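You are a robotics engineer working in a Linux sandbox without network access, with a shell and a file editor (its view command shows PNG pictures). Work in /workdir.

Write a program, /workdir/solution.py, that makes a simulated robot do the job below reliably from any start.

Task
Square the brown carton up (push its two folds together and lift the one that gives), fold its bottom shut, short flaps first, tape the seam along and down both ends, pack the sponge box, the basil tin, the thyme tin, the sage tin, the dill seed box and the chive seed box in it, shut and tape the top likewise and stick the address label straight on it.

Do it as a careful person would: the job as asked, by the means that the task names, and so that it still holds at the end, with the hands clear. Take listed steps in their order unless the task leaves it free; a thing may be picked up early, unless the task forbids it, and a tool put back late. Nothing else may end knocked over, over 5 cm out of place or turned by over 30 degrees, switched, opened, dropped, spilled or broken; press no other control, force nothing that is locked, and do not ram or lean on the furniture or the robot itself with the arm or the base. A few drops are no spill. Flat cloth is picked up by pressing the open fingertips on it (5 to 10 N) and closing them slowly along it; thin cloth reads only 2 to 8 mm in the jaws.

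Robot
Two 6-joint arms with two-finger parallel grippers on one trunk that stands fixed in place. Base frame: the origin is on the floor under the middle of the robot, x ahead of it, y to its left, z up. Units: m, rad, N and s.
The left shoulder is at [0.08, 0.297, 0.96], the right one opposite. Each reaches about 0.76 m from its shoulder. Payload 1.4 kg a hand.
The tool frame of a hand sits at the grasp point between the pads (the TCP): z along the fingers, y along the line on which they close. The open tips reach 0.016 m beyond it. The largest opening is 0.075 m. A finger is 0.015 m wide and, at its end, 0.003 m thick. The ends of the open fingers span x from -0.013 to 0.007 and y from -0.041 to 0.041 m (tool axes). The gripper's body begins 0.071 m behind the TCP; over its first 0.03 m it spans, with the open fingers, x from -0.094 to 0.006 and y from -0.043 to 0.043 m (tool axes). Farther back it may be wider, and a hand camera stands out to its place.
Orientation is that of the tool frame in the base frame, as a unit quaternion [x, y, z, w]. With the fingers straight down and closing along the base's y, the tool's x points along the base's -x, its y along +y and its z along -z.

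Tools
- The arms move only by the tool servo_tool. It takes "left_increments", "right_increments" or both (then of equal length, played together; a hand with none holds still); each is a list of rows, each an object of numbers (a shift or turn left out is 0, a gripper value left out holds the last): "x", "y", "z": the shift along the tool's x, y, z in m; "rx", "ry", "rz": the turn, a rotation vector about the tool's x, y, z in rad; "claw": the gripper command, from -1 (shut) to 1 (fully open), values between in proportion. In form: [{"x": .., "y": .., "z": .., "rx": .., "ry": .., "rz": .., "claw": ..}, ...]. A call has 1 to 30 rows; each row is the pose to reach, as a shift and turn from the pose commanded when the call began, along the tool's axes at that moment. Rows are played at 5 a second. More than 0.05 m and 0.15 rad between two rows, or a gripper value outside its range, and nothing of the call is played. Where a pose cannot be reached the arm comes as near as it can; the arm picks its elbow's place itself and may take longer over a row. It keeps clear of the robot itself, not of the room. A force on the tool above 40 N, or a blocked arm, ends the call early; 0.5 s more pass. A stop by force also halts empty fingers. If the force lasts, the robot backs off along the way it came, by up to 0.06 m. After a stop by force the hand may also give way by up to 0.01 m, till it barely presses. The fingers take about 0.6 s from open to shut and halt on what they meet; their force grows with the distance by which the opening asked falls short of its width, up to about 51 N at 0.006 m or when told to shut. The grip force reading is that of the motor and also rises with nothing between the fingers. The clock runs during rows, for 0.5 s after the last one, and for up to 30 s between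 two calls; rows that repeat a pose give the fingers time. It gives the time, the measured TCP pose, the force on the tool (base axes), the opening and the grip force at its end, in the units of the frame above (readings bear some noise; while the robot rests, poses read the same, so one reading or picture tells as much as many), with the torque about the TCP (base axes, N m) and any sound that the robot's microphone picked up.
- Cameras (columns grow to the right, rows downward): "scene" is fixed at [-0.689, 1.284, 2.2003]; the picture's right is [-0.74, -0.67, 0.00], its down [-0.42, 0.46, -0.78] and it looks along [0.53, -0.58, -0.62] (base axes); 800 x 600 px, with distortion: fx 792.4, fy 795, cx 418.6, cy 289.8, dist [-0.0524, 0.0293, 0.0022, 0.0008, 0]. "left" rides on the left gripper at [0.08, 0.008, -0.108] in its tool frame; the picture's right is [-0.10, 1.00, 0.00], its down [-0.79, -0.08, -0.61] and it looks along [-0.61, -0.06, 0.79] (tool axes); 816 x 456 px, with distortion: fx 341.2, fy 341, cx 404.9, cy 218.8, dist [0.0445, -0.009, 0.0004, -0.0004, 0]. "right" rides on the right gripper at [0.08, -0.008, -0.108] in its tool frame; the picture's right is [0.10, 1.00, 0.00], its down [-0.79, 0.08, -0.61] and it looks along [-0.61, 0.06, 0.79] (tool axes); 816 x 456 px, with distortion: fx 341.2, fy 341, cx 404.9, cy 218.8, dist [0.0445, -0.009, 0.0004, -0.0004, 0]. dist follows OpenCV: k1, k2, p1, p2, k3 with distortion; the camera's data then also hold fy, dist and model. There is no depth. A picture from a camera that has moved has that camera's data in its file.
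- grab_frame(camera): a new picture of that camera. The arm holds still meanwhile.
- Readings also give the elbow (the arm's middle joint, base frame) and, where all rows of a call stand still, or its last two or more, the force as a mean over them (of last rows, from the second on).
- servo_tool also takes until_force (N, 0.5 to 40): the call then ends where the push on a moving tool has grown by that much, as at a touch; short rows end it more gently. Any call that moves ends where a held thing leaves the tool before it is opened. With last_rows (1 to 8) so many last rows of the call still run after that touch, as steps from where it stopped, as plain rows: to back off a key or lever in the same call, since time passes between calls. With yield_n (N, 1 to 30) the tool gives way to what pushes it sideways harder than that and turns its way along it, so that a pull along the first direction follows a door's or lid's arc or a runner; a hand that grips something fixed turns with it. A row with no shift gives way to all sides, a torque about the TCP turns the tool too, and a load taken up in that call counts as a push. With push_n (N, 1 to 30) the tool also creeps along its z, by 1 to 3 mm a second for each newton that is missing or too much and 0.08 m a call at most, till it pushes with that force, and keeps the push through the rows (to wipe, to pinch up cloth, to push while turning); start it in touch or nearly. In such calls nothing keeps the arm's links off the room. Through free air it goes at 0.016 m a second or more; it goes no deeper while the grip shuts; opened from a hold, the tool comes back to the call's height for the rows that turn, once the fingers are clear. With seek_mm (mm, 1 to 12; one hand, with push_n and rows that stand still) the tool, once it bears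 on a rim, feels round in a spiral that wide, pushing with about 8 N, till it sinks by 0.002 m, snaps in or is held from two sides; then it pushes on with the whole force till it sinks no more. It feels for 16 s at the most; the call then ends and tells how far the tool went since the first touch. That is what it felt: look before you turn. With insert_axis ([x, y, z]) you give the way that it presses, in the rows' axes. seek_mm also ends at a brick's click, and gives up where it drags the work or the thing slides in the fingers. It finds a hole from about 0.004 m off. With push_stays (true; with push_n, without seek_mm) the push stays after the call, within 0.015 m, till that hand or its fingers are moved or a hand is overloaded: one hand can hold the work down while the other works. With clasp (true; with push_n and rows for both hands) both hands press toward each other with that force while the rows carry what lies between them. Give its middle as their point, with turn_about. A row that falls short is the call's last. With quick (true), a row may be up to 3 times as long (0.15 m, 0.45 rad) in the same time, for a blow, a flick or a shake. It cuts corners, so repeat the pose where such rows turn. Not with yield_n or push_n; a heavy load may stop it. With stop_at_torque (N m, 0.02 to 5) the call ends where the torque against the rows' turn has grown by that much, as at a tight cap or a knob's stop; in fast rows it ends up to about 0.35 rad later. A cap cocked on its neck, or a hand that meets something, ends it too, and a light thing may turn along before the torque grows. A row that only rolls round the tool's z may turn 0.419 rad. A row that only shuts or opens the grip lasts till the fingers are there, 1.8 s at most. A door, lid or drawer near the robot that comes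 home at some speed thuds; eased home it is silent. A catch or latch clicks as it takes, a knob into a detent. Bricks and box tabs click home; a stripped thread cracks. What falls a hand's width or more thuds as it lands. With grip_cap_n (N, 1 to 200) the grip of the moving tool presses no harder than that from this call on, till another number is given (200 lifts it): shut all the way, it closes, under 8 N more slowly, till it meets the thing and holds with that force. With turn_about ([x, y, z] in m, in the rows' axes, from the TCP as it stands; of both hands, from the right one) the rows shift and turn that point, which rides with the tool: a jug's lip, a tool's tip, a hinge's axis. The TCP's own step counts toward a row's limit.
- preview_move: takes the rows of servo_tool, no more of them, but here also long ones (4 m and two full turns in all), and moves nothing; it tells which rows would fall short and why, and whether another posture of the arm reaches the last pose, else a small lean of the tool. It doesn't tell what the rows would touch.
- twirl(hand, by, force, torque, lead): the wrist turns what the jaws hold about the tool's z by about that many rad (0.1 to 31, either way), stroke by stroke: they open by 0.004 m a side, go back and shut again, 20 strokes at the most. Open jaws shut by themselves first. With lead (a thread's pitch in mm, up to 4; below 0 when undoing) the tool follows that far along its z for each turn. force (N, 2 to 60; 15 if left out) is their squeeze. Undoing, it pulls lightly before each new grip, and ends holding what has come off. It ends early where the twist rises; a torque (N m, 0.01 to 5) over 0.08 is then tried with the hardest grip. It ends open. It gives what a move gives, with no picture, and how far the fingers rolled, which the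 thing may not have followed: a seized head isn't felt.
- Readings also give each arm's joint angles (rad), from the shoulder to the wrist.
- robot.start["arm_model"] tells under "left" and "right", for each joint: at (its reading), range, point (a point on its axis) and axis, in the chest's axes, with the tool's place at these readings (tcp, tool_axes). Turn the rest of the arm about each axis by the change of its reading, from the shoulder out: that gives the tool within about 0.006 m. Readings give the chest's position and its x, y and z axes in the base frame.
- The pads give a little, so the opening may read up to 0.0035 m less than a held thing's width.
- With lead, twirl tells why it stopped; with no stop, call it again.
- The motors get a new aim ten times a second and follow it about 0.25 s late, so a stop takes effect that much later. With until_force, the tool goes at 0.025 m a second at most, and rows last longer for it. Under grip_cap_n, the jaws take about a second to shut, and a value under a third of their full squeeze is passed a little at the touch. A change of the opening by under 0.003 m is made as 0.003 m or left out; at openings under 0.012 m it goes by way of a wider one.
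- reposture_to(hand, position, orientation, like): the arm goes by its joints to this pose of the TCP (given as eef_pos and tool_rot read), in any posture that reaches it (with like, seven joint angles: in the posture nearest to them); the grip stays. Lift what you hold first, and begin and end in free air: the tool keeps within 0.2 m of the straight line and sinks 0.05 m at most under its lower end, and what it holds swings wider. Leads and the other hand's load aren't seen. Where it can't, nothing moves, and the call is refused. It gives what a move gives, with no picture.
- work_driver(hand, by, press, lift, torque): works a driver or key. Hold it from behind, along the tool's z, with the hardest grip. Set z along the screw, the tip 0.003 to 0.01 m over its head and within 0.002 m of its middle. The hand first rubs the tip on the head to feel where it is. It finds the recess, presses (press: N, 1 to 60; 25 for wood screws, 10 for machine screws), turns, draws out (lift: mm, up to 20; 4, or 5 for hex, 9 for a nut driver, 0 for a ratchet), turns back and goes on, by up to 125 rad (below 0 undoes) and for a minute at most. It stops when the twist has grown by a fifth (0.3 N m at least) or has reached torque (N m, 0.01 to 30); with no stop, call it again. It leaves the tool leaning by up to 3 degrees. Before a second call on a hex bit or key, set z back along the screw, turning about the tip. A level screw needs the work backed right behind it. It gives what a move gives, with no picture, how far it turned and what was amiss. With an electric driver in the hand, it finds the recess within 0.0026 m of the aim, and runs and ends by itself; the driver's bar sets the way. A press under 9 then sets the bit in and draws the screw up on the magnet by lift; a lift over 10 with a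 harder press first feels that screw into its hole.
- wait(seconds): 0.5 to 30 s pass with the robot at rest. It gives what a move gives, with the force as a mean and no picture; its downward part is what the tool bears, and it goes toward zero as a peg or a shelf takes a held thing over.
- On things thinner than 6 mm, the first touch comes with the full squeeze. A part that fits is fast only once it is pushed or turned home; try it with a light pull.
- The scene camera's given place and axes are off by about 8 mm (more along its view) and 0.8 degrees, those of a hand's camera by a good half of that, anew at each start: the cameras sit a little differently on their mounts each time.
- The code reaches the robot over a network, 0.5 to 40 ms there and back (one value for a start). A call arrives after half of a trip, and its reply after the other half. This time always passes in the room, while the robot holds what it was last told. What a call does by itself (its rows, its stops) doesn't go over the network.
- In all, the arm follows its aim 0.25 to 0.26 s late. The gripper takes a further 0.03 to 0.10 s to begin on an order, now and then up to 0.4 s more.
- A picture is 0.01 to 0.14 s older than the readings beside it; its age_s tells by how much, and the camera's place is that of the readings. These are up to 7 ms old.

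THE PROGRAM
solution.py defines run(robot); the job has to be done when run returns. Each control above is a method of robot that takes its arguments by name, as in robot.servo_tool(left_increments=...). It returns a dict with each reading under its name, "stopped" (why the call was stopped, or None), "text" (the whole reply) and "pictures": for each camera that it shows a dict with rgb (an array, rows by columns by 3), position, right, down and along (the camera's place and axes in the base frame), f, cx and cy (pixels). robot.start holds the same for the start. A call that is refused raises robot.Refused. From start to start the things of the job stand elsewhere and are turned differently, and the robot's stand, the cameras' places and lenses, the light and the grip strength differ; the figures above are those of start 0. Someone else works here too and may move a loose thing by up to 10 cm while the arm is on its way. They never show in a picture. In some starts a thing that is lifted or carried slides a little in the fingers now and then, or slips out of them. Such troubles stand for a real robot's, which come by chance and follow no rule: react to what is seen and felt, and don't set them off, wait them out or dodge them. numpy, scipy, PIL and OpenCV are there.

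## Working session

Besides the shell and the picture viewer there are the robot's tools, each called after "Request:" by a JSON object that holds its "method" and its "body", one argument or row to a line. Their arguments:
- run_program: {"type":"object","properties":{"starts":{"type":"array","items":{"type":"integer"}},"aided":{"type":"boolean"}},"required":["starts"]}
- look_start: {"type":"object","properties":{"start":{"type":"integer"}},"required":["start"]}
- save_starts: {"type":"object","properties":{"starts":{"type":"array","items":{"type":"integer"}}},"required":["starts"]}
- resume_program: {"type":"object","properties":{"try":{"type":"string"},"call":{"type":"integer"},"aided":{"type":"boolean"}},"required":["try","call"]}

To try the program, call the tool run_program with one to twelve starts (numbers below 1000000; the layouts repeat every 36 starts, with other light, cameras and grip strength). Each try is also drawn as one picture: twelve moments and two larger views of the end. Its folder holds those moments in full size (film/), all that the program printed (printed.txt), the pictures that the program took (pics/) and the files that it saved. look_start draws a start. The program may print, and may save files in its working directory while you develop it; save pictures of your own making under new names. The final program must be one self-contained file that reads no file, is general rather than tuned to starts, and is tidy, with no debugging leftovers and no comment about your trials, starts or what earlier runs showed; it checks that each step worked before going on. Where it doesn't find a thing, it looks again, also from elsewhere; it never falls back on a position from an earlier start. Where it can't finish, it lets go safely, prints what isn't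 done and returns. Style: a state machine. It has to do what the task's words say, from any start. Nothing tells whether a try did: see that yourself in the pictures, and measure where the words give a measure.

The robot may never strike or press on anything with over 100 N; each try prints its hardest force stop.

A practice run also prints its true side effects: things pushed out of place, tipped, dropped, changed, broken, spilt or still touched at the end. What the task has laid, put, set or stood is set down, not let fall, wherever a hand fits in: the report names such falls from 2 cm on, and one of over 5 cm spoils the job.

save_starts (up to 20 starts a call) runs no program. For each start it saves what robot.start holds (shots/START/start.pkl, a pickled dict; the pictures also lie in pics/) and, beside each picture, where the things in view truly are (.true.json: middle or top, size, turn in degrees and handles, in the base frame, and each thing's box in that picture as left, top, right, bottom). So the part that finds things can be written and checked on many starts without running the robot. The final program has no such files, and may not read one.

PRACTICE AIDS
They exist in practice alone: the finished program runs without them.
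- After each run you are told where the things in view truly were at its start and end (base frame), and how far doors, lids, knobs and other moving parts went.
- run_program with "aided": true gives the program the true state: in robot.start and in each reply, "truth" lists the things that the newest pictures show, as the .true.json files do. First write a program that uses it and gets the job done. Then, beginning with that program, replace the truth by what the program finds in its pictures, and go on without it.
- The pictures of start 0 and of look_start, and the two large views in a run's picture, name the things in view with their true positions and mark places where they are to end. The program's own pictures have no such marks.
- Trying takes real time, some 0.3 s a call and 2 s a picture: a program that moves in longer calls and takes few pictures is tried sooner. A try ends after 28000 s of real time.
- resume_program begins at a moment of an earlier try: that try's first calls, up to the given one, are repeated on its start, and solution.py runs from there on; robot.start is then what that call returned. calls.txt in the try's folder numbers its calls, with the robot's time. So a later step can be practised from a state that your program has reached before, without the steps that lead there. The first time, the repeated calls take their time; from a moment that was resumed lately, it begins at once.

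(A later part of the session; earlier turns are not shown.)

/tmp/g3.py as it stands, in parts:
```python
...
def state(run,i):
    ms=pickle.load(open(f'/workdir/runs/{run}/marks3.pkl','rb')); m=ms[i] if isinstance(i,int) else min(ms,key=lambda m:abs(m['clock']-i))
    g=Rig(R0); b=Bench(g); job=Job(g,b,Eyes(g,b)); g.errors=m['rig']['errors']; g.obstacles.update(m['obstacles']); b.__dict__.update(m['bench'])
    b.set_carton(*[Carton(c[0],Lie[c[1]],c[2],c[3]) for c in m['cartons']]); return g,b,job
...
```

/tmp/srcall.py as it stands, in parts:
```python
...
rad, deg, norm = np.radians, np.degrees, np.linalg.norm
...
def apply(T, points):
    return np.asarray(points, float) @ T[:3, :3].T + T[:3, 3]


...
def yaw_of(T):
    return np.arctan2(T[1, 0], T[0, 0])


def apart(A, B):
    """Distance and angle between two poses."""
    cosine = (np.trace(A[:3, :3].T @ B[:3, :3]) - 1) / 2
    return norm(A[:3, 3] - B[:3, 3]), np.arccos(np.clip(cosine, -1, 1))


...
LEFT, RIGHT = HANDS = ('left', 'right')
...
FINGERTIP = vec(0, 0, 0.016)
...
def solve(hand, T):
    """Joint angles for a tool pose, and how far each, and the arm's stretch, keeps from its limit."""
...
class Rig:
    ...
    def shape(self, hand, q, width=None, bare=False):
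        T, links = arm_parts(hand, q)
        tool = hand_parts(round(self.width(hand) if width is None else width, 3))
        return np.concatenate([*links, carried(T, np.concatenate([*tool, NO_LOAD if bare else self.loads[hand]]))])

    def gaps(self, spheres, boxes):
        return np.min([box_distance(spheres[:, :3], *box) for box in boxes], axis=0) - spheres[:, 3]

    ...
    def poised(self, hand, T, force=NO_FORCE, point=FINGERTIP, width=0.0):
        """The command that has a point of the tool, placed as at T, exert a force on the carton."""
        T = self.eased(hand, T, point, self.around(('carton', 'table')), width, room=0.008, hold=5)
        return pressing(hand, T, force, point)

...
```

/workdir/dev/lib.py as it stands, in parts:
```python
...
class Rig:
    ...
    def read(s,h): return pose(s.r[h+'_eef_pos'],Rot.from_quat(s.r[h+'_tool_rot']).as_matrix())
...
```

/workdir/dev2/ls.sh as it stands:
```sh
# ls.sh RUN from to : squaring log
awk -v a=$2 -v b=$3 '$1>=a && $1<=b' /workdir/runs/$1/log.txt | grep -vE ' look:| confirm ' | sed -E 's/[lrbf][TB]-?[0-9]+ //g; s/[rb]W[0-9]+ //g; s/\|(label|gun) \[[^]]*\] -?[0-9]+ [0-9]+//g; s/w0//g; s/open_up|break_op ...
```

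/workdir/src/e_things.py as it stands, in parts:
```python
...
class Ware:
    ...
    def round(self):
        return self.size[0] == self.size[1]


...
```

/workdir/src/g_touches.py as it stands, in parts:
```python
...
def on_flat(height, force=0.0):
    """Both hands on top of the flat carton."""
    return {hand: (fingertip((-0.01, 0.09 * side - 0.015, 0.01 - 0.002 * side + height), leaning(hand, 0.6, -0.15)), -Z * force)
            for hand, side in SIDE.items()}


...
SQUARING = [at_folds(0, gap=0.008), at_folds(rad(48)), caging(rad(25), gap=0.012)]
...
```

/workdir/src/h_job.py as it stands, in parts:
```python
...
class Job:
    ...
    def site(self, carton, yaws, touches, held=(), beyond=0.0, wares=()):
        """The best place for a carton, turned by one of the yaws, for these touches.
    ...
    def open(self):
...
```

Request:
{"method": "run_program", "body": {
  "starts": [25,30],
  "aided": true
}}

```text
start 25: the program ran to its end; ended at 392 s after 180 calls; force stops 2, the hardest at 52 N; side effects: none; picture: runs/123_start25/film.png
truly, at the start (base frame, m): brown carton middle [0.546, 0.067, 0.742], turned -126.0 degrees; sponge box middle [0.6, 0.359, 0.77], turned -124.0 degrees; brown carton inside top [0.51, 0.093, 0.818], turned -126.0 degrees; basil tin middle [0.405, 0.382, 0.765], turned -134.0 degrees; thyme tin middle [0.476, 0.33, 0.765], turned -126.0 degrees; sage tin middle [0.547, 0.278, 0.765], turned -119.0 degrees; dill seed box middle [0.461, 0.462, 0.761], turned -129.0 degrees; chive seed box middle [0.527, 0.413, 0.761], turned -127.0 degrees; address label middle [0.502, -0.45, 0.824], turned -82.0 degrees; brown carton right bottom flap middle [0.369, -0.034, 0.744], turned to -0.0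 degrees (shut 90.0, open 0.0); brown carton back bottom flap middle [0.386, -0.003, 0.751], turned to 0.0 degrees (shut 90.0, open 0.0); brown carton right wall middle [0.438, -0.084, 0.744], turned to 2.0 degrees (shut 90.0, open 0.0); brown carton back wall middle [0.458, -0.055, 0.751], turned to 178.0 degrees (shut 90.0, open 0.0); goods board middle [0.506, 0.37, 0.744], turned -126.0 degrees; brown carton front bottom flap middle [0.474, 0.119, 0.742], turned to 0.0 degrees (shut 90.0, open 0.0); brown carton left bottom flap middle [0.498, 0.145, 0.748], turned to 0.0 degrees (shut 90.0, open 0.0)
truly, at the end (base frame, m): brown carton middle [0.489, 0.08, 0.742], turned -109.0 degrees; sponge box middle [0.573, 0.36, 0.77], turned -123.0 degrees; brown carton inside top [0.446, 0.095, 0.818], turned -109.0 degrees; basil tin middle [0.376, 0.383, 0.765], turned -133.0 degrees; thyme tin middle [0.45, 0.33, 0.765], turned -126.0 degrees; sage tin middle [0.488, 0.254, 0.774], turned -29.0 degrees; dill seed box middle [0.437, 0.461, 0.761], turned -130.0 degrees; chive seed box middle [0.501, 0.413, 0.761], turned -126.0 degrees; address label middle [0.502, -0.45, 0.824], turned -82.0 degrees; brown carton left bottom flap middle [0.421, 0.143, 0.763], turned to 0.0 degrees (shut 90.0, open 0.0); brown carton back bottom flap middle [0.357, -0.029, 0.781], turned to 0.0 degrees (shut 90.0, open 0.0); brown carton right bottom flap middle [0.348, -0.065, 0.76], turned to -0.0 degrees (shut 90.0, open 0.0); brown carton back wall middle [0.441, -0.058, 0.781], turned to 166.2 degrees (shut 90.0, open 0.0); brown carton right wall middle [0.428, -0.093, 0.76], turned to 13.8 degrees (shut 90.0, open 0.0); brown carton front bottom flap middle [0.405, 0.109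, 0.742], turned to 0.1 degrees (shut 90.0, open 0.0); brown carton left wall middle [0.501, 0.116, 0.763], turned to 13.8 degrees (shut 90.0, open 0.0)
truly, parts that move: brown carton right bottom flap turns from 90 (shut) to 0 (open) degrees: -0 at the start, -0 to -0 on the way, -0 at the end; brown carton back bottom flap turns from 90 (shut) to 0 (open) degrees: 0 at the start, 0 to 0 on the way, 0 at the end; brown carton right wall turns from 90 (shut) to 0 (open) degrees: 2 at the start, 2 to 50.2 on the way, 13.8 at the end; brown carton back wall turns from 90 (shut) to 0 (open) degrees: 178 at the start, 129.9 to 178 on the way, 166.2 at the end; brown carton front bottom flap turns from 90 (shut) to 0 (open) degrees: 0 at the start, 0 to 0.1 on the way, 0.1 at the end; brown carton left bottom flap turns from 90 (shut) to 0 (open) degrees: 0 at the start, 0 to 0 on the way, 0 at the end; brown carton left wall turns from 90 (shut) to 0 (open) degrees: 2 at the start, 2 to 50.2 on the way, 13.8 at the end; brown carton back top flap turns from 90 (shut) to 0 (open) degrees: 0 at the start, 0 to 0 on the way, 0 at the end
SURVEY 0; OPEN 155; Trying to open the flat carton: a hand met something.
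  at 217 open:1986 drag:1993 work:1857
Trying to open the flat carton: a hand met something.
  at 262 open:1986 drag:1993 work:1857
END DONE 392 bB0 bT0 bW166 fB0 fT0 lB0 lT0 lW14 rB-0 rT-0 rW14 |carton [0.489, 0.08, 0.742] -109 0 |gun [0.489, -0.314, 0.778] 8 0 |label [0.502, -0.45, 0.824] -82 0

start 30: the program ran to its end; ended at 360 s after 160 calls; force stops 1, the hardest at 52 N; side effects: none; picture: runs/123_start30/film.png
truly, at the start (base frame, m): brown carton middle [0.556, 0.141, 0.742], turned -119.0 degrees; sponge box middle [0.46, 0.353, 0.77], turned 92.0 degrees; brown carton inside top [0.517, 0.163, 0.818], turned -119.0 degrees; basil tin middle [0.631, 0.448, 0.765], turned 81.0 degrees; thyme tin middle [0.543, 0.449, 0.765], turned 89.0 degrees; sage tin middle [0.455, 0.45, 0.765], turned 97.0 degrees; dill seed box middle [0.632, 0.351, 0.761], turned 87.0 degrees; chive seed box middle [0.55, 0.352, 0.761], turned 89.0 degrees; address label middle [0.553, -0.376, 0.824], turned -89.0 degrees; brown carton right bottom flap middle [0.391, 0.021, 0.744], turned to -0.0 degrees (shut 90.0, open 0.0); brown carton back bottom flap middle [0.405, 0.054, 0.751], turned to 0.0 degrees (shut 90.0, open 0.0); brown carton right wall middle [0.465, -0.021, 0.744], turned to 2.0 degrees (shut 90.0, open 0.0); brown carton back wall middle [0.482, 0.01, 0.751], turned to 178.0 degrees (shut 90.0, open 0.0); brown carton left bottom flap middle [0.499, 0.213, 0.748], turned to 0.0 degrees (shut 90.0, open 0.0); goods board middle [0.542, 0.399, 0.744], turned 89.0 degrees; brown carton front bottom flap middle [0.478, 0.184, 0.742], turned to 0.0 degrees (shut 90.0, open 0.0)
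truly, at the end (base frame, m): brown carton middle [0.515, 0.151, 0.742], turned -105.0 degrees; sponge box middle [0.415, 0.345, 0.77], turned 97.0 degrees; brown carton inside top [0.472, 0.162, 0.818], turned -105.0 degrees; basil tin middle [0.631, 0.448, 0.765], turned 81.0 degrees; thyme tin middle [0.543, 0.449, 0.765], turned 89.0 degrees; sage tin middle [0.455, 0.45, 0.765], turned 97.0 degrees; dill seed box middle [0.632, 0.351, 0.761], turned 87.0 degrees; chive seed box middle [0.55, 0.352, 0.761], turned 89.0 degrees; address label middle [0.553, -0.376, 0.824], turned -89.0 degrees; brown carton left bottom flap middle [0.442, 0.209, 0.763], turned to 0.0 degrees (shut 90.0, open 0.0); brown carton back bottom flap middle [0.392, 0.032, 0.779], turned to 0.0 degrees (shut 90.0, open 0.0); brown carton right bottom flap middle [0.387, -0.005, 0.759], turned to 0.0 degrees (shut 90.0, open 0.0); brown carton back wall middle [0.478, 0.01, 0.779], turned to 167.0 degrees (shut 90.0, open 0.0); brown carton right wall middle [0.469, -0.027, 0.759], turned to 13.0 degrees (shut 90.0, open 0.0); brown carton front bottom flap middle [0.429, 0.174, 0.742], turned to 0.1 degrees (shut 90.0, open 0.0); brown carton left wall middle [0.524, 0.187, 0.763], turned to 13.0 degrees (shut 90.0, open 0.0)
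truly, parts that move: brown carton right bottom flap turns from 90 (shut) to 0 (open) degrees: -0 at the start, -0 to -0 on the way, 0 at the end; brown carton back bottom flap turns from 90 (shut) to 0 (open) degrees: 0 at the start, 0 to 0 on the way, 0 at the end; brown carton right wall turns from 90 (shut) to 0 (open) degrees: 2 at the start, 2 to 50 on the way, 13 at the end; brown carton back wall turns from 90 (shut) to 0 (open) degrees: 178 at the start, 130 to 178 on the way, 167 at the end; brown carton left bottom flap turns from 90 (shut) to 0 (open) degrees: 0 at the start, 0 to 0 on the way, 0 at the end; brown carton front bottom flap turns from 90 (shut) to 0 (open) degrees: 0 at the start, 0 to 0.1 on the way, 0.1 at the end; brown carton left wall turns from 90 (shut) to 0 (open) degrees: 2 at the start, 2 to 50 on the way, 13 at the end; brown carton back top flap turns from 90 (shut) to 0 (open) degrees: 0 at the start, 0 to 0 on the way, 0 at the end
SURVEY 0; OPEN 157; Trying to open the flat carton: a hand met something.
  at 222 open:1986 drag:1993 work:1857
END DONE 360 bB0 bT0 bW167 fB0 fT0 lB0 lT0 lW13 rB0 rT-0 rW13 |carton [0.515, 0.151, 0.742] -105 0 |gun [0.557, -0.24, 0.778] 1 0 |label [0.553, -0.376, 0.824] -89 0
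```

```bash
cd /workdir && for s in 25 30; do echo == $s; awk '$1>=150 && $1<=335' runs/123_start$s/log.txt | grep -vE ' look:' | sed -E 's/[lrbf][TB]-?[0-9]+ //g; s/[rb]W[0-9]+ //g; s/\|(label|gun) \[[^]]*\] -?[0-9]+ [0-9]+//g' | cut -c1-210; done
```

```text
== 25
151.8 tour:1343 |carton [0.546, 0.067, 0.742] -126 0   l[290, 462, 974]F[0, 0, 0]w75 r[384, -108, 996]F[-2, -3, -1]w75
154.6 calibrate:1356 |carton [0.546, 0.067, 0.742] -126 0   l[290, 462, 974]F[1, 1, 0]w75 r[332, -331, 964]F[2, 0, 1]w75
154.6 # survey n46 share 0.00 cpu 104  
154.6 # STATE open 0
194.8 # carton n2 share 0.67 cpu 4 TUBE [0.54  0.068] yaw -35 open 3 [-0.  0.  0.  0.] dz -2 vs guess [-1, -1, 0] ERR [-5, -3, 1]  2 [0. 0. 0. 0.] 
204.6 drag:1992 lW2 |carton [0.546, 0.067, 0.742] -126 0 l[576, 132, 800]F[5, 0, 1]w0 r[376, -17, 919]F[0, 0, 1]w75
212.4 drag:1992 lW2 |carton [0.546, 0.067, 0.742] -126 0 l[575, 132, 799]F[2, 0, 0]w0 r[472, -13, 802]F[-1, -1, 2]w0
212.4 # confirm n2 share 0.00 cpu 1  
217.2 drag:1993 lW2 |carton [0.546, 0.067, 0.742] -126 0  l[550, 137, 793]F[0, 1, 5]w0 r[469, -12, 766]F[0, 0, -3]w0 STOP stopped in row 11 (left hand): the force on the tool passed its limit at 52 N (the readi
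217.2 # TROUBLE a hand met something
219.3 back_off:538 lW2 |carton [0.546, 0.067, 0.742] -126 0  l[531, 156, 821]F[6, 1, -1]w0 r[469, -12, 767]F[0, 0, -1]w0
220.7 back_off:538 lW2 |carton [0.546, 0.067, 0.742] -126 0  l[531, 155, 858]F[0, 1, -2]w0 r[469, -12, 767]F[0, 0, -2]w0
222.8 back_off:538 lW2 |carton [0.546, 0.067, 0.742] -126 0  l[531, 155, 858]F[0, 1, -1]w0 r[469, -13, 805]F[0, 0, -3]w0
235.4 # carton n2 share 0.62 cpu 4 TUBE [0.542 0.068] yaw -35 open 3 [-0.  0.  0.  0.] dz -1 vs guess [1, 2, 0] ERR [-4, -1, 1]  2 [0. 0. 0. 0.] 
235.4 # STATE open 1
242.2 # carton n2 share 0.62 cpu 4 TUBE [0.542 0.069] yaw -35 open 3 [-0. -0.  0.  0.] dz 0 vs guess [0, 1, 0] ERR [-4, -1, 1]  2 [0. 0. 0. 0.] 
255.4 drag:1992 lW2 |carton [0.546, 0.067, 0.742] -126 0 l[567, 145, 807]F[-3, 3, 17]w0 r[389, -104, 893]F[-1, 1, -1]w74
258.6 drag:1992 lW2 |carton [0.546, 0.067, 0.742] -126 0 l[567, 144, 807]F[-2, 3, 18]w0 r[472, -10, 803]F[-4, -3, 1]w0
258.6 # confirm n2 share 0.00 cpu 2  
261.9 drag:1993 lW2 |carton [0.546, 0.067, 0.742] -126 0 l[549, 145, 807]F[6, 2, 12]w0 r[471, -11, 778]F[0, 0, -2]w0 STOP stopped in row 4 (left hand): the force on the tool passed its limit at 51 N (the readin
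261.9 # TROUBLE a hand met something
266.1 back_off:538 lW2 |carton [0.546, 0.067, 0.742] -126 0 l[530, 162, 836]F[2, 1, -1]w0 r[472, -11, 778]F[0, 0, -2]w0
267.5 back_off:538 lW2 |carton [0.546, 0.067, 0.742] -126 0 l[529, 161, 874]F[-4, -2, -1]w0 r[472, -11, 779]F[1, 1, -1]w0
269.6 back_off:538 lW2 |carton [0.546, 0.067, 0.742] -126 0 l[529, 161, 874]F[-1, 0, -1]w0 r[472, -13, 816]F[0, 0, -3]w0
282.0 # carton n2 share 0.62 cpu 4 TUBE [0.543 0.068] yaw -35 open 4 [-0.  0.  0.  0.] dz -1 vs guess [1, 0, 0] ERR [-4, -1, 1]  2 [0. 0. 0. 0.] 
282.0 # STATE open 2
288.8 # carton n2 share 0.63 cpu 4 TUBE [0.542 0.067] yaw -36 open 3 [-0.  0.  0.  0.] dz -1 vs guess [0, -1, 0] ERR [-3, -2, 0]  2 [0. 0. 0. 0.] 
302.8 drag:1992 lW2 |carton [0.546, 0.067, 0.742] -126 0 l[581, 138, 809]F[-4, 0, 14]w0 r[389, -103, 894]F[1, 1, -2]w74
305.9 drag:1992 lW2 |carton [0.546, 0.067, 0.742] -126 0 l[581, 138, 809]F[-1, 0, 14]w0 r[474, -11, 805]F[-4, -2, 1]w0
305.9 # confirm n2 share 0.00 cpu 1  
311.1 drag:1993 lW2 |carton [0.546, 0.067, 0.742] -126 0  l[602, 139, 759]F[-5, -6, 37]w0 r[468, -15, 749]F[-2, -2, 11]w0
323.1 drag:1995 lW2 |carton [0.489, 0.078, 0.742] -110 0  l[473, 153, 747]F[5, 0, 5]w0 r[430, -26, 751]F[-1, -1, 5]w0
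324.2 drag:1997 lW2 |carton [0.486, 0.079, 0.742] -109 0  l[455, 154, 796]F[0, 0, -2]w0 r[425, -23, 800]F[1, 0, -3]w0
== 30
150.8 tour:1343 |carton [0.556, 0.141, 0.742] -119 0   l[289, 461, 972]F[0, 0, 0]w75 r[364, -255, 1033]F[2, 0, 2]w75
154.2 tour:1343 |carton [0.556, 0.141, 0.742] -119 0   l[289, 461, 972]F[0, 1, 1]w75 r[387, -108, 996]F[-1, -1, 1]w75
157.1 calibrate:1356 |carton [0.556, 0.141, 0.742] -119 0   l[289, 461, 972]F[0, 0, 0]w75 r[331, -331, 963]F[2, 2, 0]w75
157.1 # survey n46 share 0.00 cpu 110  
157.1 # STATE open 0
197.4 # carton n2 share 0.64 cpu 4 TUBE [0.55 0.14] yaw -29 open 3 [-0. -0.  0. -0.] dz 0 vs guess [0, -2, 0] ERR [-5, -4, 0]  2 [0. 0. 0. 0.] 
210.1 drag:1992 lW2 |carton [0.556, 0.141, 0.742] -119 0  l[577, 208, 799]F[2, 0, 1]w0 r[393, 45, 921]F[0, 0, 0]w75
217.9 drag:1992 lW2 |carton [0.556, 0.141, 0.742] -119 0  l[577, 208, 799]F[1, 0, 0]w0 r[490, 52, 802]F[-5, -3, 1]w0
217.9 # confirm n2 share 0.00 cpu 1  
221.9 drag:1993 lW2 |carton [0.542, 0.145, 0.742] -114 0  l[570, 213, 767]F[-4, -1, 1]w0 r[486, 51, 753]F[-1, -1, 1]w0 STOP stopped in row 9 (left hand): the force on the tool passed its limit at 52 N (the read
221.9 # TROUBLE a hand met something
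224.0 back_off:538 lW2 |carton [0.542, 0.145, 0.742] -114 0  l[569, 213, 804]F[-2, -1, -2]w0 r[486, 51, 753]F[-2, 0, 1]w0
225.4 back_off:538 lW2 |carton [0.542, 0.145, 0.742] -114 0  l[568, 213, 841]F[0, 1, -2]w0 r[486, 51, 753]F[-1, -1, 1]w0
227.5 back_off:538 lW2 |carton [0.542, 0.145, 0.742] -114 0  l[568, 213, 841]F[1, 0, -2]w0 r[486, 50, 790]F[0, -1, -2]w0
246.2 # carton n2 share 0.64 cpu 4 TUBE [0.535 0.145] yaw -24 open 3 [-0. -0.  0. -0.] dz 1 vs guess [-15, -3, 6] ERR [-6, -3, 0]  2 [0. 0. 0. 0.] 
246.2 # STATE open 1
253.3 # carton n2 share 0.63 cpu 4 TUBE [0.536 0.144] yaw -24 open 3 [-0. -0.  0. -0.] dz 0 vs guess [2, 0, 0] ERR [-5, -3, 0]  2 [0. 0. 0. 0.] 
264.9 drag:1992 lW2 |carton [0.542, 0.145, 0.742] -114 0  l[556, 217, 798]F[6, 0, 0]w0 r[398, 15, 922]F[0, 2, 0]w74
271.6 drag:1992 lW2 |carton [0.542, 0.145, 0.742] -114 0  l[555, 217, 798]F[4, 1, -1]w0 r[487, 50, 802]F[0, 0, 0]w0
271.6 # confirm n2 share 0.00 cpu 1  
277.3 drag:1993 lW2 |carton [0.542, 0.145, 0.742] -114 0  l[560, 222, 747]F[5, 1, 6]w0 r[481, 47, 751]F[-4, -4, 9]w0
282.2 drag:1995 lW2 |carton [0.516, 0.148, 0.742] -105 0  l[518, 228, 747]F[-2, 0, 6]w0 r[472, 44, 751]F[-4, -4, 9]w0
283.5 drag:1997 lW2 |carton [0.514, 0.148, 0.742] -104 0  l[502, 226, 795]F[-3, -1, -2]w0 r[472, 47, 800]F[8, 4, -3]w0
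296.0 # carton n2 share 0.58 cpu 6 TUBE [0.508 0.148] yaw -14 open 3 [-0. -0.  0. -0.] dz 1 vs guess [9, -1, -4] ERR [-6, -2, 0]  2 [0. 0. 0. 0.] 
308.3 break_open:2009 lW2 |carton [0.514, 0.148, 0.742] -104 0  l[530, 269, 792]F[-10, -1, 1]w0 r[404, -56, 892]F[0, 0, 0]w75
313.3 break_open:2009 lW2 |carton [0.514, 0.148, 0.742] -104 0  l[531, 269, 792]F[-6, 0, 0]w0 r[431, -115, 797]F[1, 0, 0]w0
313.3 # confirm n2 share 0.00 cpu 1  
317.1 feel_table:2003 lW2 |carton [0.514, 0.148, 0.742] -104 0  l[529, 271, 738]F[-3, 1, 6]w0 r[429, -117, 739]F[-1, -1, 10]w0
318.7 break_open:2016 lW2 |carton [0.514, 0.148, 0.742] -104 0  l[527, 262, 740]F[6, 1, 0]w0 r[435, -106, 746]F[-4, -3, 1]w0
320.6 break_open:2017 lW2 |carton [0.515, 0.151, 0.743] -104 0  l[525, 258, 739]F[-5, 4, 5]w0 r[438, -98, 746]F[-1, -4, -1]w0
322.2 break_open:2019 lW2 |carton [0.515, 0.151, 0.743] -104 0  l[524, 257, 739]F[9, 8, 5]w0 r[439, -97, 746]F[-2, -8, -1]w0
326.0 break_open:2020 lW6 |carton [0.516, 0.151, 0.743] -104 0  l[522, 252, 740]F[7, 20, 5]w0 r[443, -93, 757]F[-5, -20, -1]w0
329.3 break_open:2027 lW50 |carton [0.517, 0.151, 0.743] -103 1  l[525, 257, 740]F[-6, 10, 2]w0 r[456, -47, 854]F[-8, -15, 9]w0
```

View /workdir/runs/123_start25/film.png

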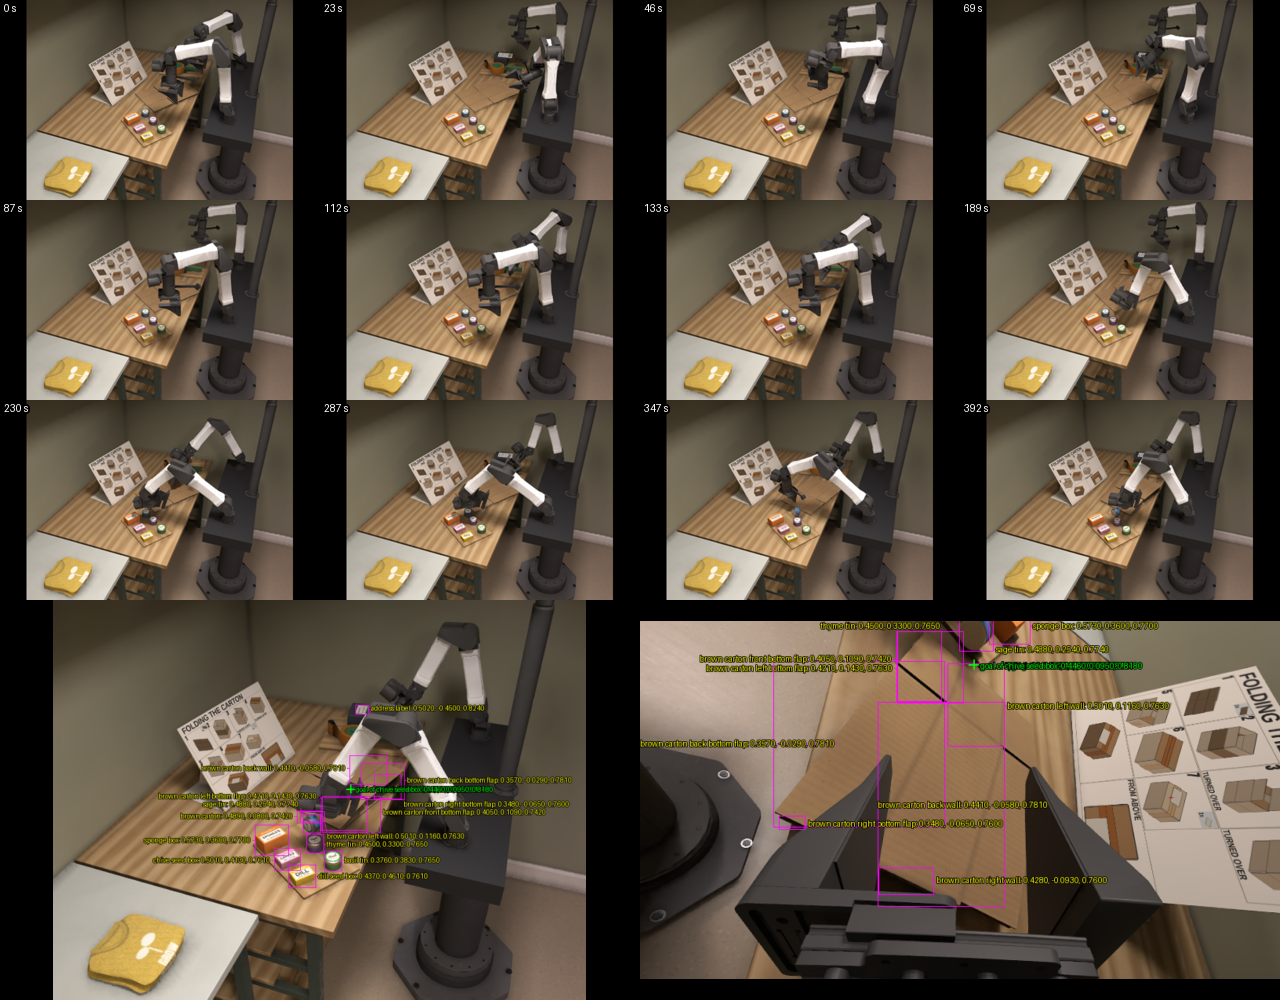

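```bash
cd /workdir; cat /tmp/g3.py; cat src/b_arms.py; sed -n 120,200p src/g_touches.py
```

```text
import sys,glob,pickle
src=''.join(open(f).read() for f in sorted(glob.glob('/workdir/src/[a-z]_*.py'))); exec(src)
np.set_printoptions(precision=3,suppress=True,linewidth=200)
class R0: start={h+k:v for h in HANDS for k,v in (('_eef_pos',[0.3,0.3*SIDE[h],1]),('_tool_rot',[0,1,0,0]),('_gripper_width',0.075))}
def state(run,i):
    ms=pickle.load(open(f'/workdir/runs/{run}/marks3.pkl','rb')); m=ms[i] if isinstance(i,int) else min(ms,key=lambda m:abs(m['clock']-i))
    g=Rig(R0); b=Bench(g); job=Job(g,b,Eyes(g,b)); g.errors=m['rig']['errors']; g.obstacles.update(m['obstacles']); b.__dict__.update(m['bench'])
    b.set_carton(*[Carton(c[0],Lie[c[1]],c[2],c[3]) for c in m['cartons']]); return g,b,job
if __name__=='__main__':
    g,b,job=state('119_start112',768.1)
    print('gun',b.gun[:3,3],deg(yaw_of(b.gun)),'park',job.parking[:3,3],deg(yaw_of(job.parking)),'wall',g.obstacles['wall'][0][1,3]+0.2)
    for hold in (TAPING_HOLD,*CARRYING_HOLDS):
      for G in (b.gun,raised(b.gun,0.07),job.parking):
        T=G@hold; q,m=inverse(RIGHT,T); sp=g.shape(RIGHT,q,0.05)
        d={n:g.gaps(sp,[bx]).min() for n,bx in g.obstacles.items() if not n.startswith(('gun','board','table'))}
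        k=(sp[:,1]-sp[:,3]).argmin()
        print(q,round(m,2),{n:round(v*1e3) for n,v in d.items() if v<0.04},'sh',round(between(sp[5:],SHOULDERS)*1e3),'ymin',k,len(sp),sp[k])
      print()
# ------------------------------------------------------------------ the arms

LEFT, RIGHT = HANDS = ('left', 'right')
SIDE = {LEFT: 1.0, RIGHT: -1.0}
OTHER = {LEFT: RIGHT, RIGHT: LEFT}
DOWN = np.diag([-1.0, 1.0, -1.0])
LIMITS = np.array([[-2.58, 3.02], [-1.536, 2.06], [0.035, 3.054], [-1.536, 1.536], [0.035, 3.107], [-2.06, 2.06]])
UPPER_ARM, FOREARM, WRIST_LINK = 0.264, vec(-0.06, 0, 0.245), 0.074
WRIST_TO_TCP = vec(0.044, 0, 0.1663)
FINGERTIP = vec(0, 0, 0.016)
JAW = 0.075
STIFFNESS = vec(350, 350, 300, 11, 10.5, 11)
STRETCHED = 0.72  # with its elbow bent less, an arm takes seconds to settle where its motors say it is
RESTING = vec(0, 0.2, 1.7, 1.24, 1.57, 0)
LEVERS = vec(0.45, 0.45, 0.35, 0.25, 0.2, 0.15)


def shoulder(hand):
    return vec(0.06, 0.3 * SIDE[hand], 0.96)


def chain(hand, q):
    """The joints' places, the wrist link's orientation and the tool pose."""
    mirror = -SIDE[hand]
    A = Rz(mirror * q[0])
    top = shoulder(hand) + 0.02 * A[:, 0]
    elbow = top + A @ Ry(q[1])[:, 2] * UPPER_ARM
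    knuckle = elbow + A @ Ry(q[1] + q[2]) @ FOREARM
    link = A @ Ry(q[1] + q[2] + q[3])
    wrist = knuckle + link[:, 2] * WRIST_LINK
    R = link @ Rx(mirror * (q[4] - np.pi / 2)) @ Rz(mirror * q[5])
    return (top, elbow, knuckle, wrist), link, pose(wrist + R @ WRIST_TO_TCP, R)


def forward(hand, q):
    return chain(hand, q)[2]


def solve(hand, T):
    """Joint angles for a tool pose, and how far each, and the arm's stretch, keeps from its limit."""
    mirror, R = -SIDE[hand], T[:3, :3]
    wrist = T[:3, 3] - R @ WRIST_TO_TCP - shoulder(hand)
    azimuth = np.arctan2(wrist[1], wrist[0])
    M = Rz(-azimuth) @ R
    pitch = wrap(np.arctan2(M[0, 2], M[2, 2]) - 2.1) + 2.1
    out = np.hypot(*wrist[:2]) - 0.02 - WRIST_LINK * np.sin(pitch)
    up = wrist[2] - WRIST_LINK * np.cos(pitch)
    a, b, d = UPPER_ARM, norm(FOREARM), np.hypot(out, up)
    bend = np.arccos(np.clip((d * d - a * a - b * b) / (2 * a * b), -1, 1))
    lift = np.arctan2(out, up) - np.arctan2(b * np.sin(bend), a + b * np.cos(bend))
    elbow = bend + np.arctan2(-FOREARM[0], FOREARM[2])
    swing = np.arcsin(np.clip(-M[1, 2], -1, 1))
    q = vec(mirror * azimuth, lift, elbow, pitch - lift - elbow, mirror * swing + np.pi / 2,
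            mirror * np.arctan2(M[1, 0], M[1, 1]))
    return q, np.r_[np.minimum(q - LIMITS[:, 0], LIMITS[:, 1] - q), (a + b - 0.002 - d) * 10]


def inverse(hand, T):
    q, margins = solve(hand, T)
    return q, margins.min()


def joint_axes(hand, q):
    (top, elbow, knuckle, wrist), link, T = chain(hand, q)
    mirror, across = -SIDE[hand], link[:, 1]
    origins = np.array([shoulder(hand), top, elbow, knuckle, wrist, wrist])
    return origins, np.array([mirror * Z, across, across, across, mirror * link[:, 0], mirror * T[:3, 2]]), T


def torques(hand, q, point, force):
    origins, directions, _ = joint_axes(hand, q)
    return np.cross(directions, point - origins) @ force


RESTING_LEVERS = {hand: torques(hand, RESTING, forward(hand, RESTING)[:3, 3], np.eye(3)).T for hand in HANDS}


def droop(hand, q):
    """What the arm's own weight bends each joint beyond its reading."""
    origins, directions, T = joint_axes(hand, q)
    centres = np.r_[(origins[1:4] + origins[2:5]) / 2, [origins[4], origins[4] + T[:3, :3] @ vec(0.005, 0, 0.07)]]
    weights = 9.81 * vec(1.4, 1.0, 0.45, 0.4, 0.75) * (np.arange(1, 6) >= np.arange(6)[:, None])
    moments = weights @ centres - weights.sum(1)[:, None] * origins
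    torque = (np.cross(Z, moments) * directions).sum(1)
    return rad(vec(0, 0.03, 0.03, 0.3, 0.3, 0) * torque + vec(0, 0.05, 0.1, 0.15, 0.15, 0.15) * np.tanh(torque / 0.05))


def actual(hand, q, errors):
    """The tool's pose at readings q, given the joints' errors and the tool's shift in the resting posture."""
    return shifted(forward(hand, q + errors[:6] + droop(hand, q)), errors[6:9] - RESTING_LEVERS[hand] @ errors[:6])


def pressing(hand, T, force, point=FINGERTIP):
    """The pose to command so that the soft arm stands at T while a point of the tool exerts a force."""
    q = inverse(hand, T)[0]
    bent = q + torques(hand, q, apply(T, point), np.asarray(force, float)) / STIFFNESS
    return forward(hand, bent) @ inv(forward(hand, q)) @ T


def reachable(hand, T):
    """T itself, or the pose nearest to it that the arm can take."""
    q, margin = inverse(hand, T)
    if margin > 0.008:
        return T

    def miss(q):
        P = forward(hand, q)
        return np.r_[P[:3, 3] - T[:3, 3], 0.015 * rotvec(P[:3, :3] @ T[:3, :3].T)]

    low, high = LIMITS[:, 0] + 0.008, LIMITS[:, 1] - 0.008
    low[2] = 0.45
    return forward(hand, least_squares(miss, np.clip(q, low + 1e-4, high - 1e-4), bounds=(low, high), max_nfev=25).x)


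@functools.lru_cache(maxsize=None)
def hand_parts(width):
    """Spheres round each finger, the plate behind them, the motor and the camera, in the tool's frame."""
    steps = np.linspace(0, 1, 7)[:, None]
    fingers = [np.concatenate([vec(x0, side * (width / 2 + y0), 0.016) * (1 - steps) + vec(x1, side * (width / 2 + y1), -0.056) * steps
                               for x0, x1 in ((0.007, 0.007), (-0.004, -0.045), (-0.014, -0.096))
                               for y0, y1 in ((0, 0), (0.003, 0.028))]) for side in (-1, 1)]
    slide = 0.045 + 0.28 * width
    plate = grid(np.linspace(-0.094, 0.006, 5), np.linspace(-slide, slide, 5), (-0.06, -0.086))
    camera = apply(pose((0.087, 0, -0.117), Ry(-0.656)), grid((-0.012, 0.012), (-0.02, 0, 0.02), (-0.003, 0.003)))
    return [*map(balls, fingers), balls(plate), balls(grid([-0.044], [0], (-0.11, -0.14, -0.17)), 0.032),
            balls(np.r_[grid((0, 0.025, 0.05), [0], [-0.123]), camera], 0.012)]


def arm_parts(hand, q):
    """The tool's pose, and spheres round the upper arm, the forearm and the wrist."""
    (top, elbow, knuckle, wrist), link, T = chain(hand, q)
    steps, back = np.linspace(0, 1, 7)[:, None], link[:, 0]
    return T, [balls(top + (elbow - top) * steps[2:], 0.05), balls(elbow + (knuckle - elbow) * steps[1:], 0.045),
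               balls([wrist, wrist - 0.04 * back, wrist - 0.07 * back, (knuckle + wrist) / 2 - 0.06 * back], 0.036)]


def camera_mount(hand, errors=np.zeros(15)):
    side = SIDE[hand]
    R = axes((-0.609, -0.059 * side, 0.791), (-0.097 * side, 0.9953, 0))
    return pose((0.08, 0.008 * side, -0.1077), R) @ nudge(errors[9:])


def on_corner(height=0.0, force=0.0):
    """Both left fingertips, edge on so that they don't sink in, on the far corner of the top and out of the tape gun's way."""
    R = Rz(rad(50)) @ Ry(rad(64)) @ DOWN @ Rz(rad(178))
    return {LEFT: (fingertip((0.058, 0.055, 0.003 + height), R, (0.007, 0, 0.016)), -Z * force)}


def on_axle(x, z, pitch, gap=0.0, force=0.0):
    """The closed fingertips as an axle through the short walls, for the carton to swing on."""
    return {hand: (fingertip((x, side * (END + 0.002 + gap), z), leaning(hand, rad(32), rad(pitch))),
                   force * vec(0, -side, 0.07)) for hand, side in SIDE.items()}


def on_seam(along, height, lean=0.0):
    """The tape gun with its roller so far along the seam and over the top, leaning forward by some degrees."""
    return pose((0, along, 0.003 + height), Rx(-rad(lean)) @ np.column_stack([-Z, -Y, -X])) @ pose(-ROLLER)


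def on_handle(along, lean, turn=0.0):
    return pose((along, -0.017, 0), Ry(-lean) @ DOWN @ Rz(turn))


# The right tool in the gun's frame: for moving it about, for moving it out of a tight place, and for taping with its nose down.
CARRYING_HOLDS = [on_handle(-0.068, lean) for lean in (0.55, 0.4, 0.25, 0.1)]
SPARE_HOLDS = [on_handle(along, lean, np.pi) for along, lean in ((-0.045, 0), (-0.068, -0.1), (-0.068, -0.25), (-0.085, -0.4))]
TAPING_HOLD = on_handle(-0.045, 0, np.pi)


def bearing(G, hold, force=NO_FORCE):
    """The right hand's command for having the gun at G, with its roller exerting a force."""
    T, back = G @ hold, inv(hold)
    return pressing(RIGHT, T, GUN_WEIGHT, apply(back, GUN_CENTRE)) @ inv(T) @ pressing(RIGHT, T, force, apply(back, ROLLER))


def packing_lean(along):
    """The hand fits in the carton only if it leans the more, the farther along it reaches."""
    return rad(5) + 6.5 * along


def on_ware(ware, lean, tilt=0.0):
    """The left jaws on a ware; tilted sideways they reach deeper, or the upper finger would slip over it."""
    return fingertip((0, 0, ware.size[2] / 2 - 0.015 - 0.027 * abs(tilt)), Rx(tilt) @ Ry(-lean) @ np.diag([1.0, -1, -1]))


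@dataclass
class Grasp:
    """The left tool in a ware's frame, how it leans and tilts, how wide the ware is in its jaws, and how much it is to be avoided."""
    tool: np.ndarray
    lean: float
    tilt: float
    width: float
    cost: float

    @property
    def opening(self):
        return min(JAW, self.width + 0.022)

    def holds(self, opening):
        """Tilted jaws may have the ware by its top edge, and then stand wider."""
        return -0.005 < opening - self.width < 0.005 + 0.025 * abs(self.tilt)


def grasps(ware, stowing):
    """The ways to take a ware by its top, either to stow it or merely to move it. The lower it is, the less the jaws may tilt."""
    ideal = packing_lean(ware.along) if stowing else 0
    turns = range(0, 360, 45 if ware.round else 180 if stowing or ware.size[0] > JAW else 90)
    leans = (-25, -15, -8, 0, 8) if stowing else (-40, -32, -24, -12, 0)
    tilts = min(10 * (ware.size[2] - 0.008), 0.24 if stowing else 0.34) * np.linspace(-1, 1, 5)
    return [Grasp(pose(R=Rz(rad(turn))) @ on_ware(ware, ideal + rad(lean), tilt), ideal + rad(lean), tilt,
                  ware.size[int(turn % 180 == 0)], 0.3 * abs(rad(lean)) + 0.8 * abs(tilt))
            for turn, lean, tilt in grid(turns, leans, tilts)]


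def in_carton(ware, lean, across, along, height):
    """The left tool holding a ware so high over the carton's floor, in the floor's frame.

    A ware that is set down aslant tips over its low edge, which is allowed for."""
    tilt = lean - packing_lean(along)
    along += 0.42 * (ware.size[2] * np.sin(tilt) + ware.size[0] * np.sign(tilt) * (1 - np.cos(tilt)))
    R = Rz(np.pi / 2) @ Rx(-8 * across) @ Ry(lean - packing_lean(along))
    return pose((across, along, height + ware.size[2] / 2), R) @ on_ware(ware, lean)
```

```bash
cd /workdir && cat > /tmp/d1.py <<'E'
exec(open('/tmp/g3.py').read().split("if __name__")[0])
for run in ('123_start25','123_start30'):
    g,b,job=state(run,0); C=b.carton.place
    goal=job.site(b.carton,(-10,0,10),SQUARING)
    print(run,C[:3,3],deg(yaw_of(C)),'goal',goal[:3,3],deg(yaw_of(goal)))
    for h in (0.05,0.006,0):
        for hand,(T,f) in on_flat(h).items():
            T0=C@T; T1=g.poised(hand,T0)
            for tag,TT in (('ideal',T0),('eased',T1)):
                q,m=solve(hand,TT); sp=g.shape(hand,q,0.0)
                d={n:round(g.gaps(sp,[bx]).min()*1e3) for n,bx in g.obstacles.items() if not n.startswith('carton')}
                if hand==LEFT: print(h,hand,tag,apply(TT,FINGERTIP),'z',TT[:3,2],'turn',round(deg(apart(T0,TT)[1])),'q',q,'m',round(m.min(),2),m.argmin(),{n:v for n,v in d.items() if v<25})
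E
python3 /tmp/d1.py; grep -n "SQUARING\b" src/*.py | head; grep -n "def set_carton" -A28 src/*.py | head -70; grep -n "class Carton" -A50 src/e_things.py
```

```text
123_start25 [0.541 0.068 0.74 ] -35.075298820729095 goal [0.452 0.078 0.74 ] -10.0
0.05 left ideal [0.576 0.135 0.798] z [-0.224 -0.533 -0.816] turn 0 q [ 0.155  1.459  0.24   1.61   0.975 -0.555] m -0.82 6 {}
0.05 left eased [0.576 0.135 0.798] z [ 0.108 -0.582 -0.806] turn 19 q [ 0.144  1.231  0.632  1.047  0.976 -0.366] m 0.08 6 {}
0.006 left ideal [0.576 0.135 0.754] z [-0.224 -0.533 -0.816] turn 0 q [ 0.155  1.533  0.24   1.536  0.975 -0.555] m -0.78 6 {'table': 8, 'stand': 22}
0.006 left eased [0.577 0.135 0.754] z [-0.018 -0.951 -0.31 ] turn 68 q [ 0.011  1.449  0.628  1.092  0.315 -1.511] m 0.08 6 {'table': -53, 'tray': -11, 'sponge box': 22, 'sage tin': -11}
0 left ideal [0.576 0.135 0.748] z [-0.224 -0.533 -0.816] turn 0 q [ 0.155  1.543  0.24   1.526  0.975 -0.555] m -0.78 6 {'table': 3, 'stand': 22}
0 left eased [0.577 0.135 0.748] z [-0.026 -0.885 -0.465] turn 59 q [ 0.046  1.418  0.615  1.078  0.483 -1.357] m 0.07 6 {'table': -34, 'tray': -16, 'sponge box': 6, 'sage tin': -12}
123_start30 [0.551 0.141 0.74 ] -29.323133802666003 goal [0.5  0.15 0.74] -10.0
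0.05 left ideal [0.579 0.212 0.798] z [-0.169 -0.553 -0.816] turn 0 q [ 0.015  1.458  0.24   1.638  0.982 -0.602] m -0.72 6 {}
0.05 left eased [0.579 0.212 0.798] z [ 0.132 -0.561 -0.817] turn 17 q [ 0.003  1.227  0.633  1.119  0.975 -0.436] m 0.08 6 {}
0.006 left ideal [0.579 0.212 0.754] z [-0.169 -0.553 -0.816] turn 0 q [ 0.015  1.533  0.24   1.563  0.982 -0.602] m -0.68 6 {'table': 9, 'stand': 23, 'sponge box': 24}
0.006 left eased [0.579 0.212 0.754] z [ 0.115 -0.555 -0.824] turn 16 q [ 0.006  1.313  0.633  1.053  0.983 -0.447] m 0.08 6 {'table': 10, 'sponge box': 14}
0 left ideal [0.579 0.212 0.748] z [-0.169 -0.553 -0.816] turn 0 q [ 0.015  1.543  0.24   1.552  0.982 -0.602] m -0.68 6 {'table': 3, 'stand': 22, 'sponge box': 18}
0 left eased [0.579 0.212 0.748] z [ 0.527 -0.78  -0.338] turn 60 q [-0.105  0.991  1.8   -0.567  0.591 -0.383] m 0.56 4 {'table': -55, 'tray': -12, 'sponge box': -2, 'chive seed box': 6}
src/g_touches.py:225:SQUARING = [at_folds(0, gap=0.008), at_folds(rad(48)), caging(rad(25), gap=0.012)]
src/h_job.py:229:        goal = self.site(tube, (-10, 0, 10), SQUARING)
src/e_things.py:159:    def set_carton(self, *cartons):
src/e_things.py-160-        """The first is how the carton should be, any others are how it may be."""
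src/e_things.py-161-        self.carton, self.cartons = cartons[0], cartons
src/e_things.py-162-        self.forget('carton')
src/e_things.py-163-        self.obstacles.update({f'carton {k}': carton.box for k, carton in enumerate(cartons)})
src/e_things.py-164-
src/e_things.py-165-    def forget(self, prefix):
src/e_things.py-166-        for name in [name for name in self.obstacles if name.startswith(prefix)]:
src/e_things.py-167-            del self.obstacles[name]
src/e_things.py-168-
src/e_things.py-169-
72:class Carton:
73-    """The carton's place on the table, how far it is opened, and how far its upper flaps are folded in."""
74-    place: np.ndarray
75-    lie: Lie = Lie.TUBE
76-    opening: float = rad(2)
77-    flaps: np.ndarray = field(default_factory=lambda: np.zeros(4))  # far, left, near, right
78-
79-    @property
80-    def gaping(self):
81-        return self.flaps[::2].max() < rad(40)
82-
83-    @property
84-    def shut(self):
85-        return self.flaps[::2].min() > SHUT
86-
87-    @property
88-    def crease(self):
89-        return raised(self.place, (BOTTOM_UP if self.lie is Lie.BOTTOM_UP else UPRIGHT) - TABLE)
90-
91-    @property
92-    def bounds(self):
93-        """The lowest and highest corner of a box round it, in the frame of its place."""
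94-        reach = HEIGHT / 2 + FLAP
95-        if self.lie is Lie.TUBE:
96-            over, up = 0.152 * np.cos(self.opening), 0.152 * np.sin(self.opening)
97-            return vec(-reach, -END - max(over, 0), 0), vec(reach, END - min(over, 0), up + 2 * BOARD)
98-        if self.lie is Lie.ON_SIDE:
99-            return vec(-reach, -END, 0), vec(HEIGHT / 2 + BOARD, END, 2 * WALL)
100-        return vec(-WALL, -END, 0), vec(WALL, END, self.crease[2, 3] - TABLE + max(FLAP * np.cos(self.flaps.min()), BOARD))
101-
102-    @property
103-    def box(self):
104-        """A box round it, with room for flaps that lean out."""
105-        low, high = self.bounds
106-        out = FLAP * np.sin(np.maximum(-self.flaps.reshape(2, 2).min(0), 0))
107-        return self.place @ pose((low + high) / 2), (high - low) / 2 + (*out, 0)
108-
109-
110-class Bench:
111-    """What is known of the things on the table, kept as the rig's obstacles."""
112-
113-    def __init__(self, rig):
114-        self.obstacles = rig.obstacles
115-        self.marks = np.zeros((0, 2))
116-        self.station = self.gun = self.tray = self.carton = None
117-        self.cartons, self.wares = (), {}
118-
119-    def stands_on_table(self, T, half):
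120-        self.marks = np.r_[self.marks, apply(T, corners(half))[:, :2]]
121-
122-    def on_the_table(self, points):
```

```bash
cd /workdir && ls dev2; grep -l "class Fake" dev2/* /tmp/*.py; for f in $(grep -l "class Fake" dev2/*); do echo "## $f"; cat $f | cut -c1-260; done | head -90; ls -d runs/*/marks3.pkl | tr '\n' ' ' | sed 's#runs/##g; s#/marks3.pkl##g'; ls shots | tr '\n' ' '
```

```text
an.py
bg
cache.py
cf.py
cn.sh
data.py
ed.py
err0.pkl
err16.pkl
err18.pkl
err19.pkl
err2.pkl
err3.pkl
err5.pkl
err7.pkl
fk.sh
jump.py
lab.py
last.sh
lf.sh
lg.sh
lg2.sh
lk.py
ls.sh
mk.sh
mk3.sh
odd.py
over.py
over3.py
pk.py
py
sm.py
start
t1.py
tc.py
tcs.py
ver.py
wm.py
x1.py
x10.py
x11.py
x12.py
x2.py
x3.py
x4.py
x5.py
x6.py
x7.py
x8.py
x9.py
y1.py
y2.py
y3.py
y4.py
y5.py
098_start1 098_start4 098_start6 098_start8 099_start1 099_start4 099_start6 099_start8 100_start0 100_start2 100_start3 100_start5 100_start6 100_start8 102_start8 103_start8 104_start8 105_start10 105_start11 105_start12 105_start7 105_start9 106_start11 106_start12 106_start13 106_start7 106_start9 107_start13 107_start14 107_start15 107_start17 107_start3 108_start16 108_start18 108_start19 108_start3 108_start9 111_start9 112_start11 112_start12 112_start37 112_start39 112_start7 114_start11 115_start40 115_start41 115_start42 115_start45 115_start75 116_start36 116_start38 116_start44 116_start46 116_start76 119_start112 119_start49 119_start56 119_start57 119_start92 120_start112 123_start25 123_start30 0 1 10 11 12 13 14 15 16 17 18 19 2 3 4 5 6 7 8 9 
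```

```bash
cd /workdir && cat dev2/fk.sh; grep -rl "class Fake" /workdir --include=*.py 2>/dev/null | grep -v runs/ | head; grep -n "eased" src/*.py; sed -n 305,440p src/h_job.py | grep -n "def " 
```

```text
#!/bin/bash
cd /workdir; export OMP_NUM_THREADS=1 OPENBLAS_NUM_THREADS=1; mkdir -p /tmp/fk
echo "$@" | tr ' ' '\n' | xargs -P2 -I{} sh -c 'python dev/fake.py {} 0 > /tmp/fk/{}.txt 2>&1'
for k in "$@"; do echo -n "== $k $(grep -o "DONE[0-9]* [0-9]*" /tmp/fk/$k.txt | tail -1) "; sed "s,[A-Z_]*[0-9]\+ [0-9]\+; ,,g" /tmp/fk/$k.txt | grep -v "^ at\|MARK\|^clock\|^calib\|'feeder'.*label" | awk '{c[$0]++; if(c[$0]==1) print}' | head -8 | tr '\n' ';' | cut -c1-420; echo; done | grep -v '^$'
/workdir/dev/fake.py
src/c_rig.py:164:    def eased(self, hand, T, point, boxes, width=0.0, room=0.01, hold=1.0):
src/c_rig.py:180:        T = self.eased(hand, T, point, self.around(('carton', 'table')), width, room=0.008, hold=5)
src/h_job.py:640:            T = rig.eased(LEFT, T, held[:3, 3], boxes, ware.size[1] + 0.006, room, hold)
src/h_job.py:658:                rig.follow(LEFT, *(rig.eased(LEFT, floor @ T, FINGERTIP, boxes, 0.0, 0.005, 2) for T in MAKING_ROOM), speed=0.04)
7:    def stand(self):
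14:        def worth(way):
37:    def spread(self, B):
46:    def fold_short(self):
62:    def fold_long(self):
72:        def folding(angle, pressed=True):
92:    def take_gun(self, hold):
104:    def put_gun(self, G):
110:    def release_gun(self, G):
117:    def park_gun(self):
121:    def move_gun(self, goal):
131:    def tape(self):
```

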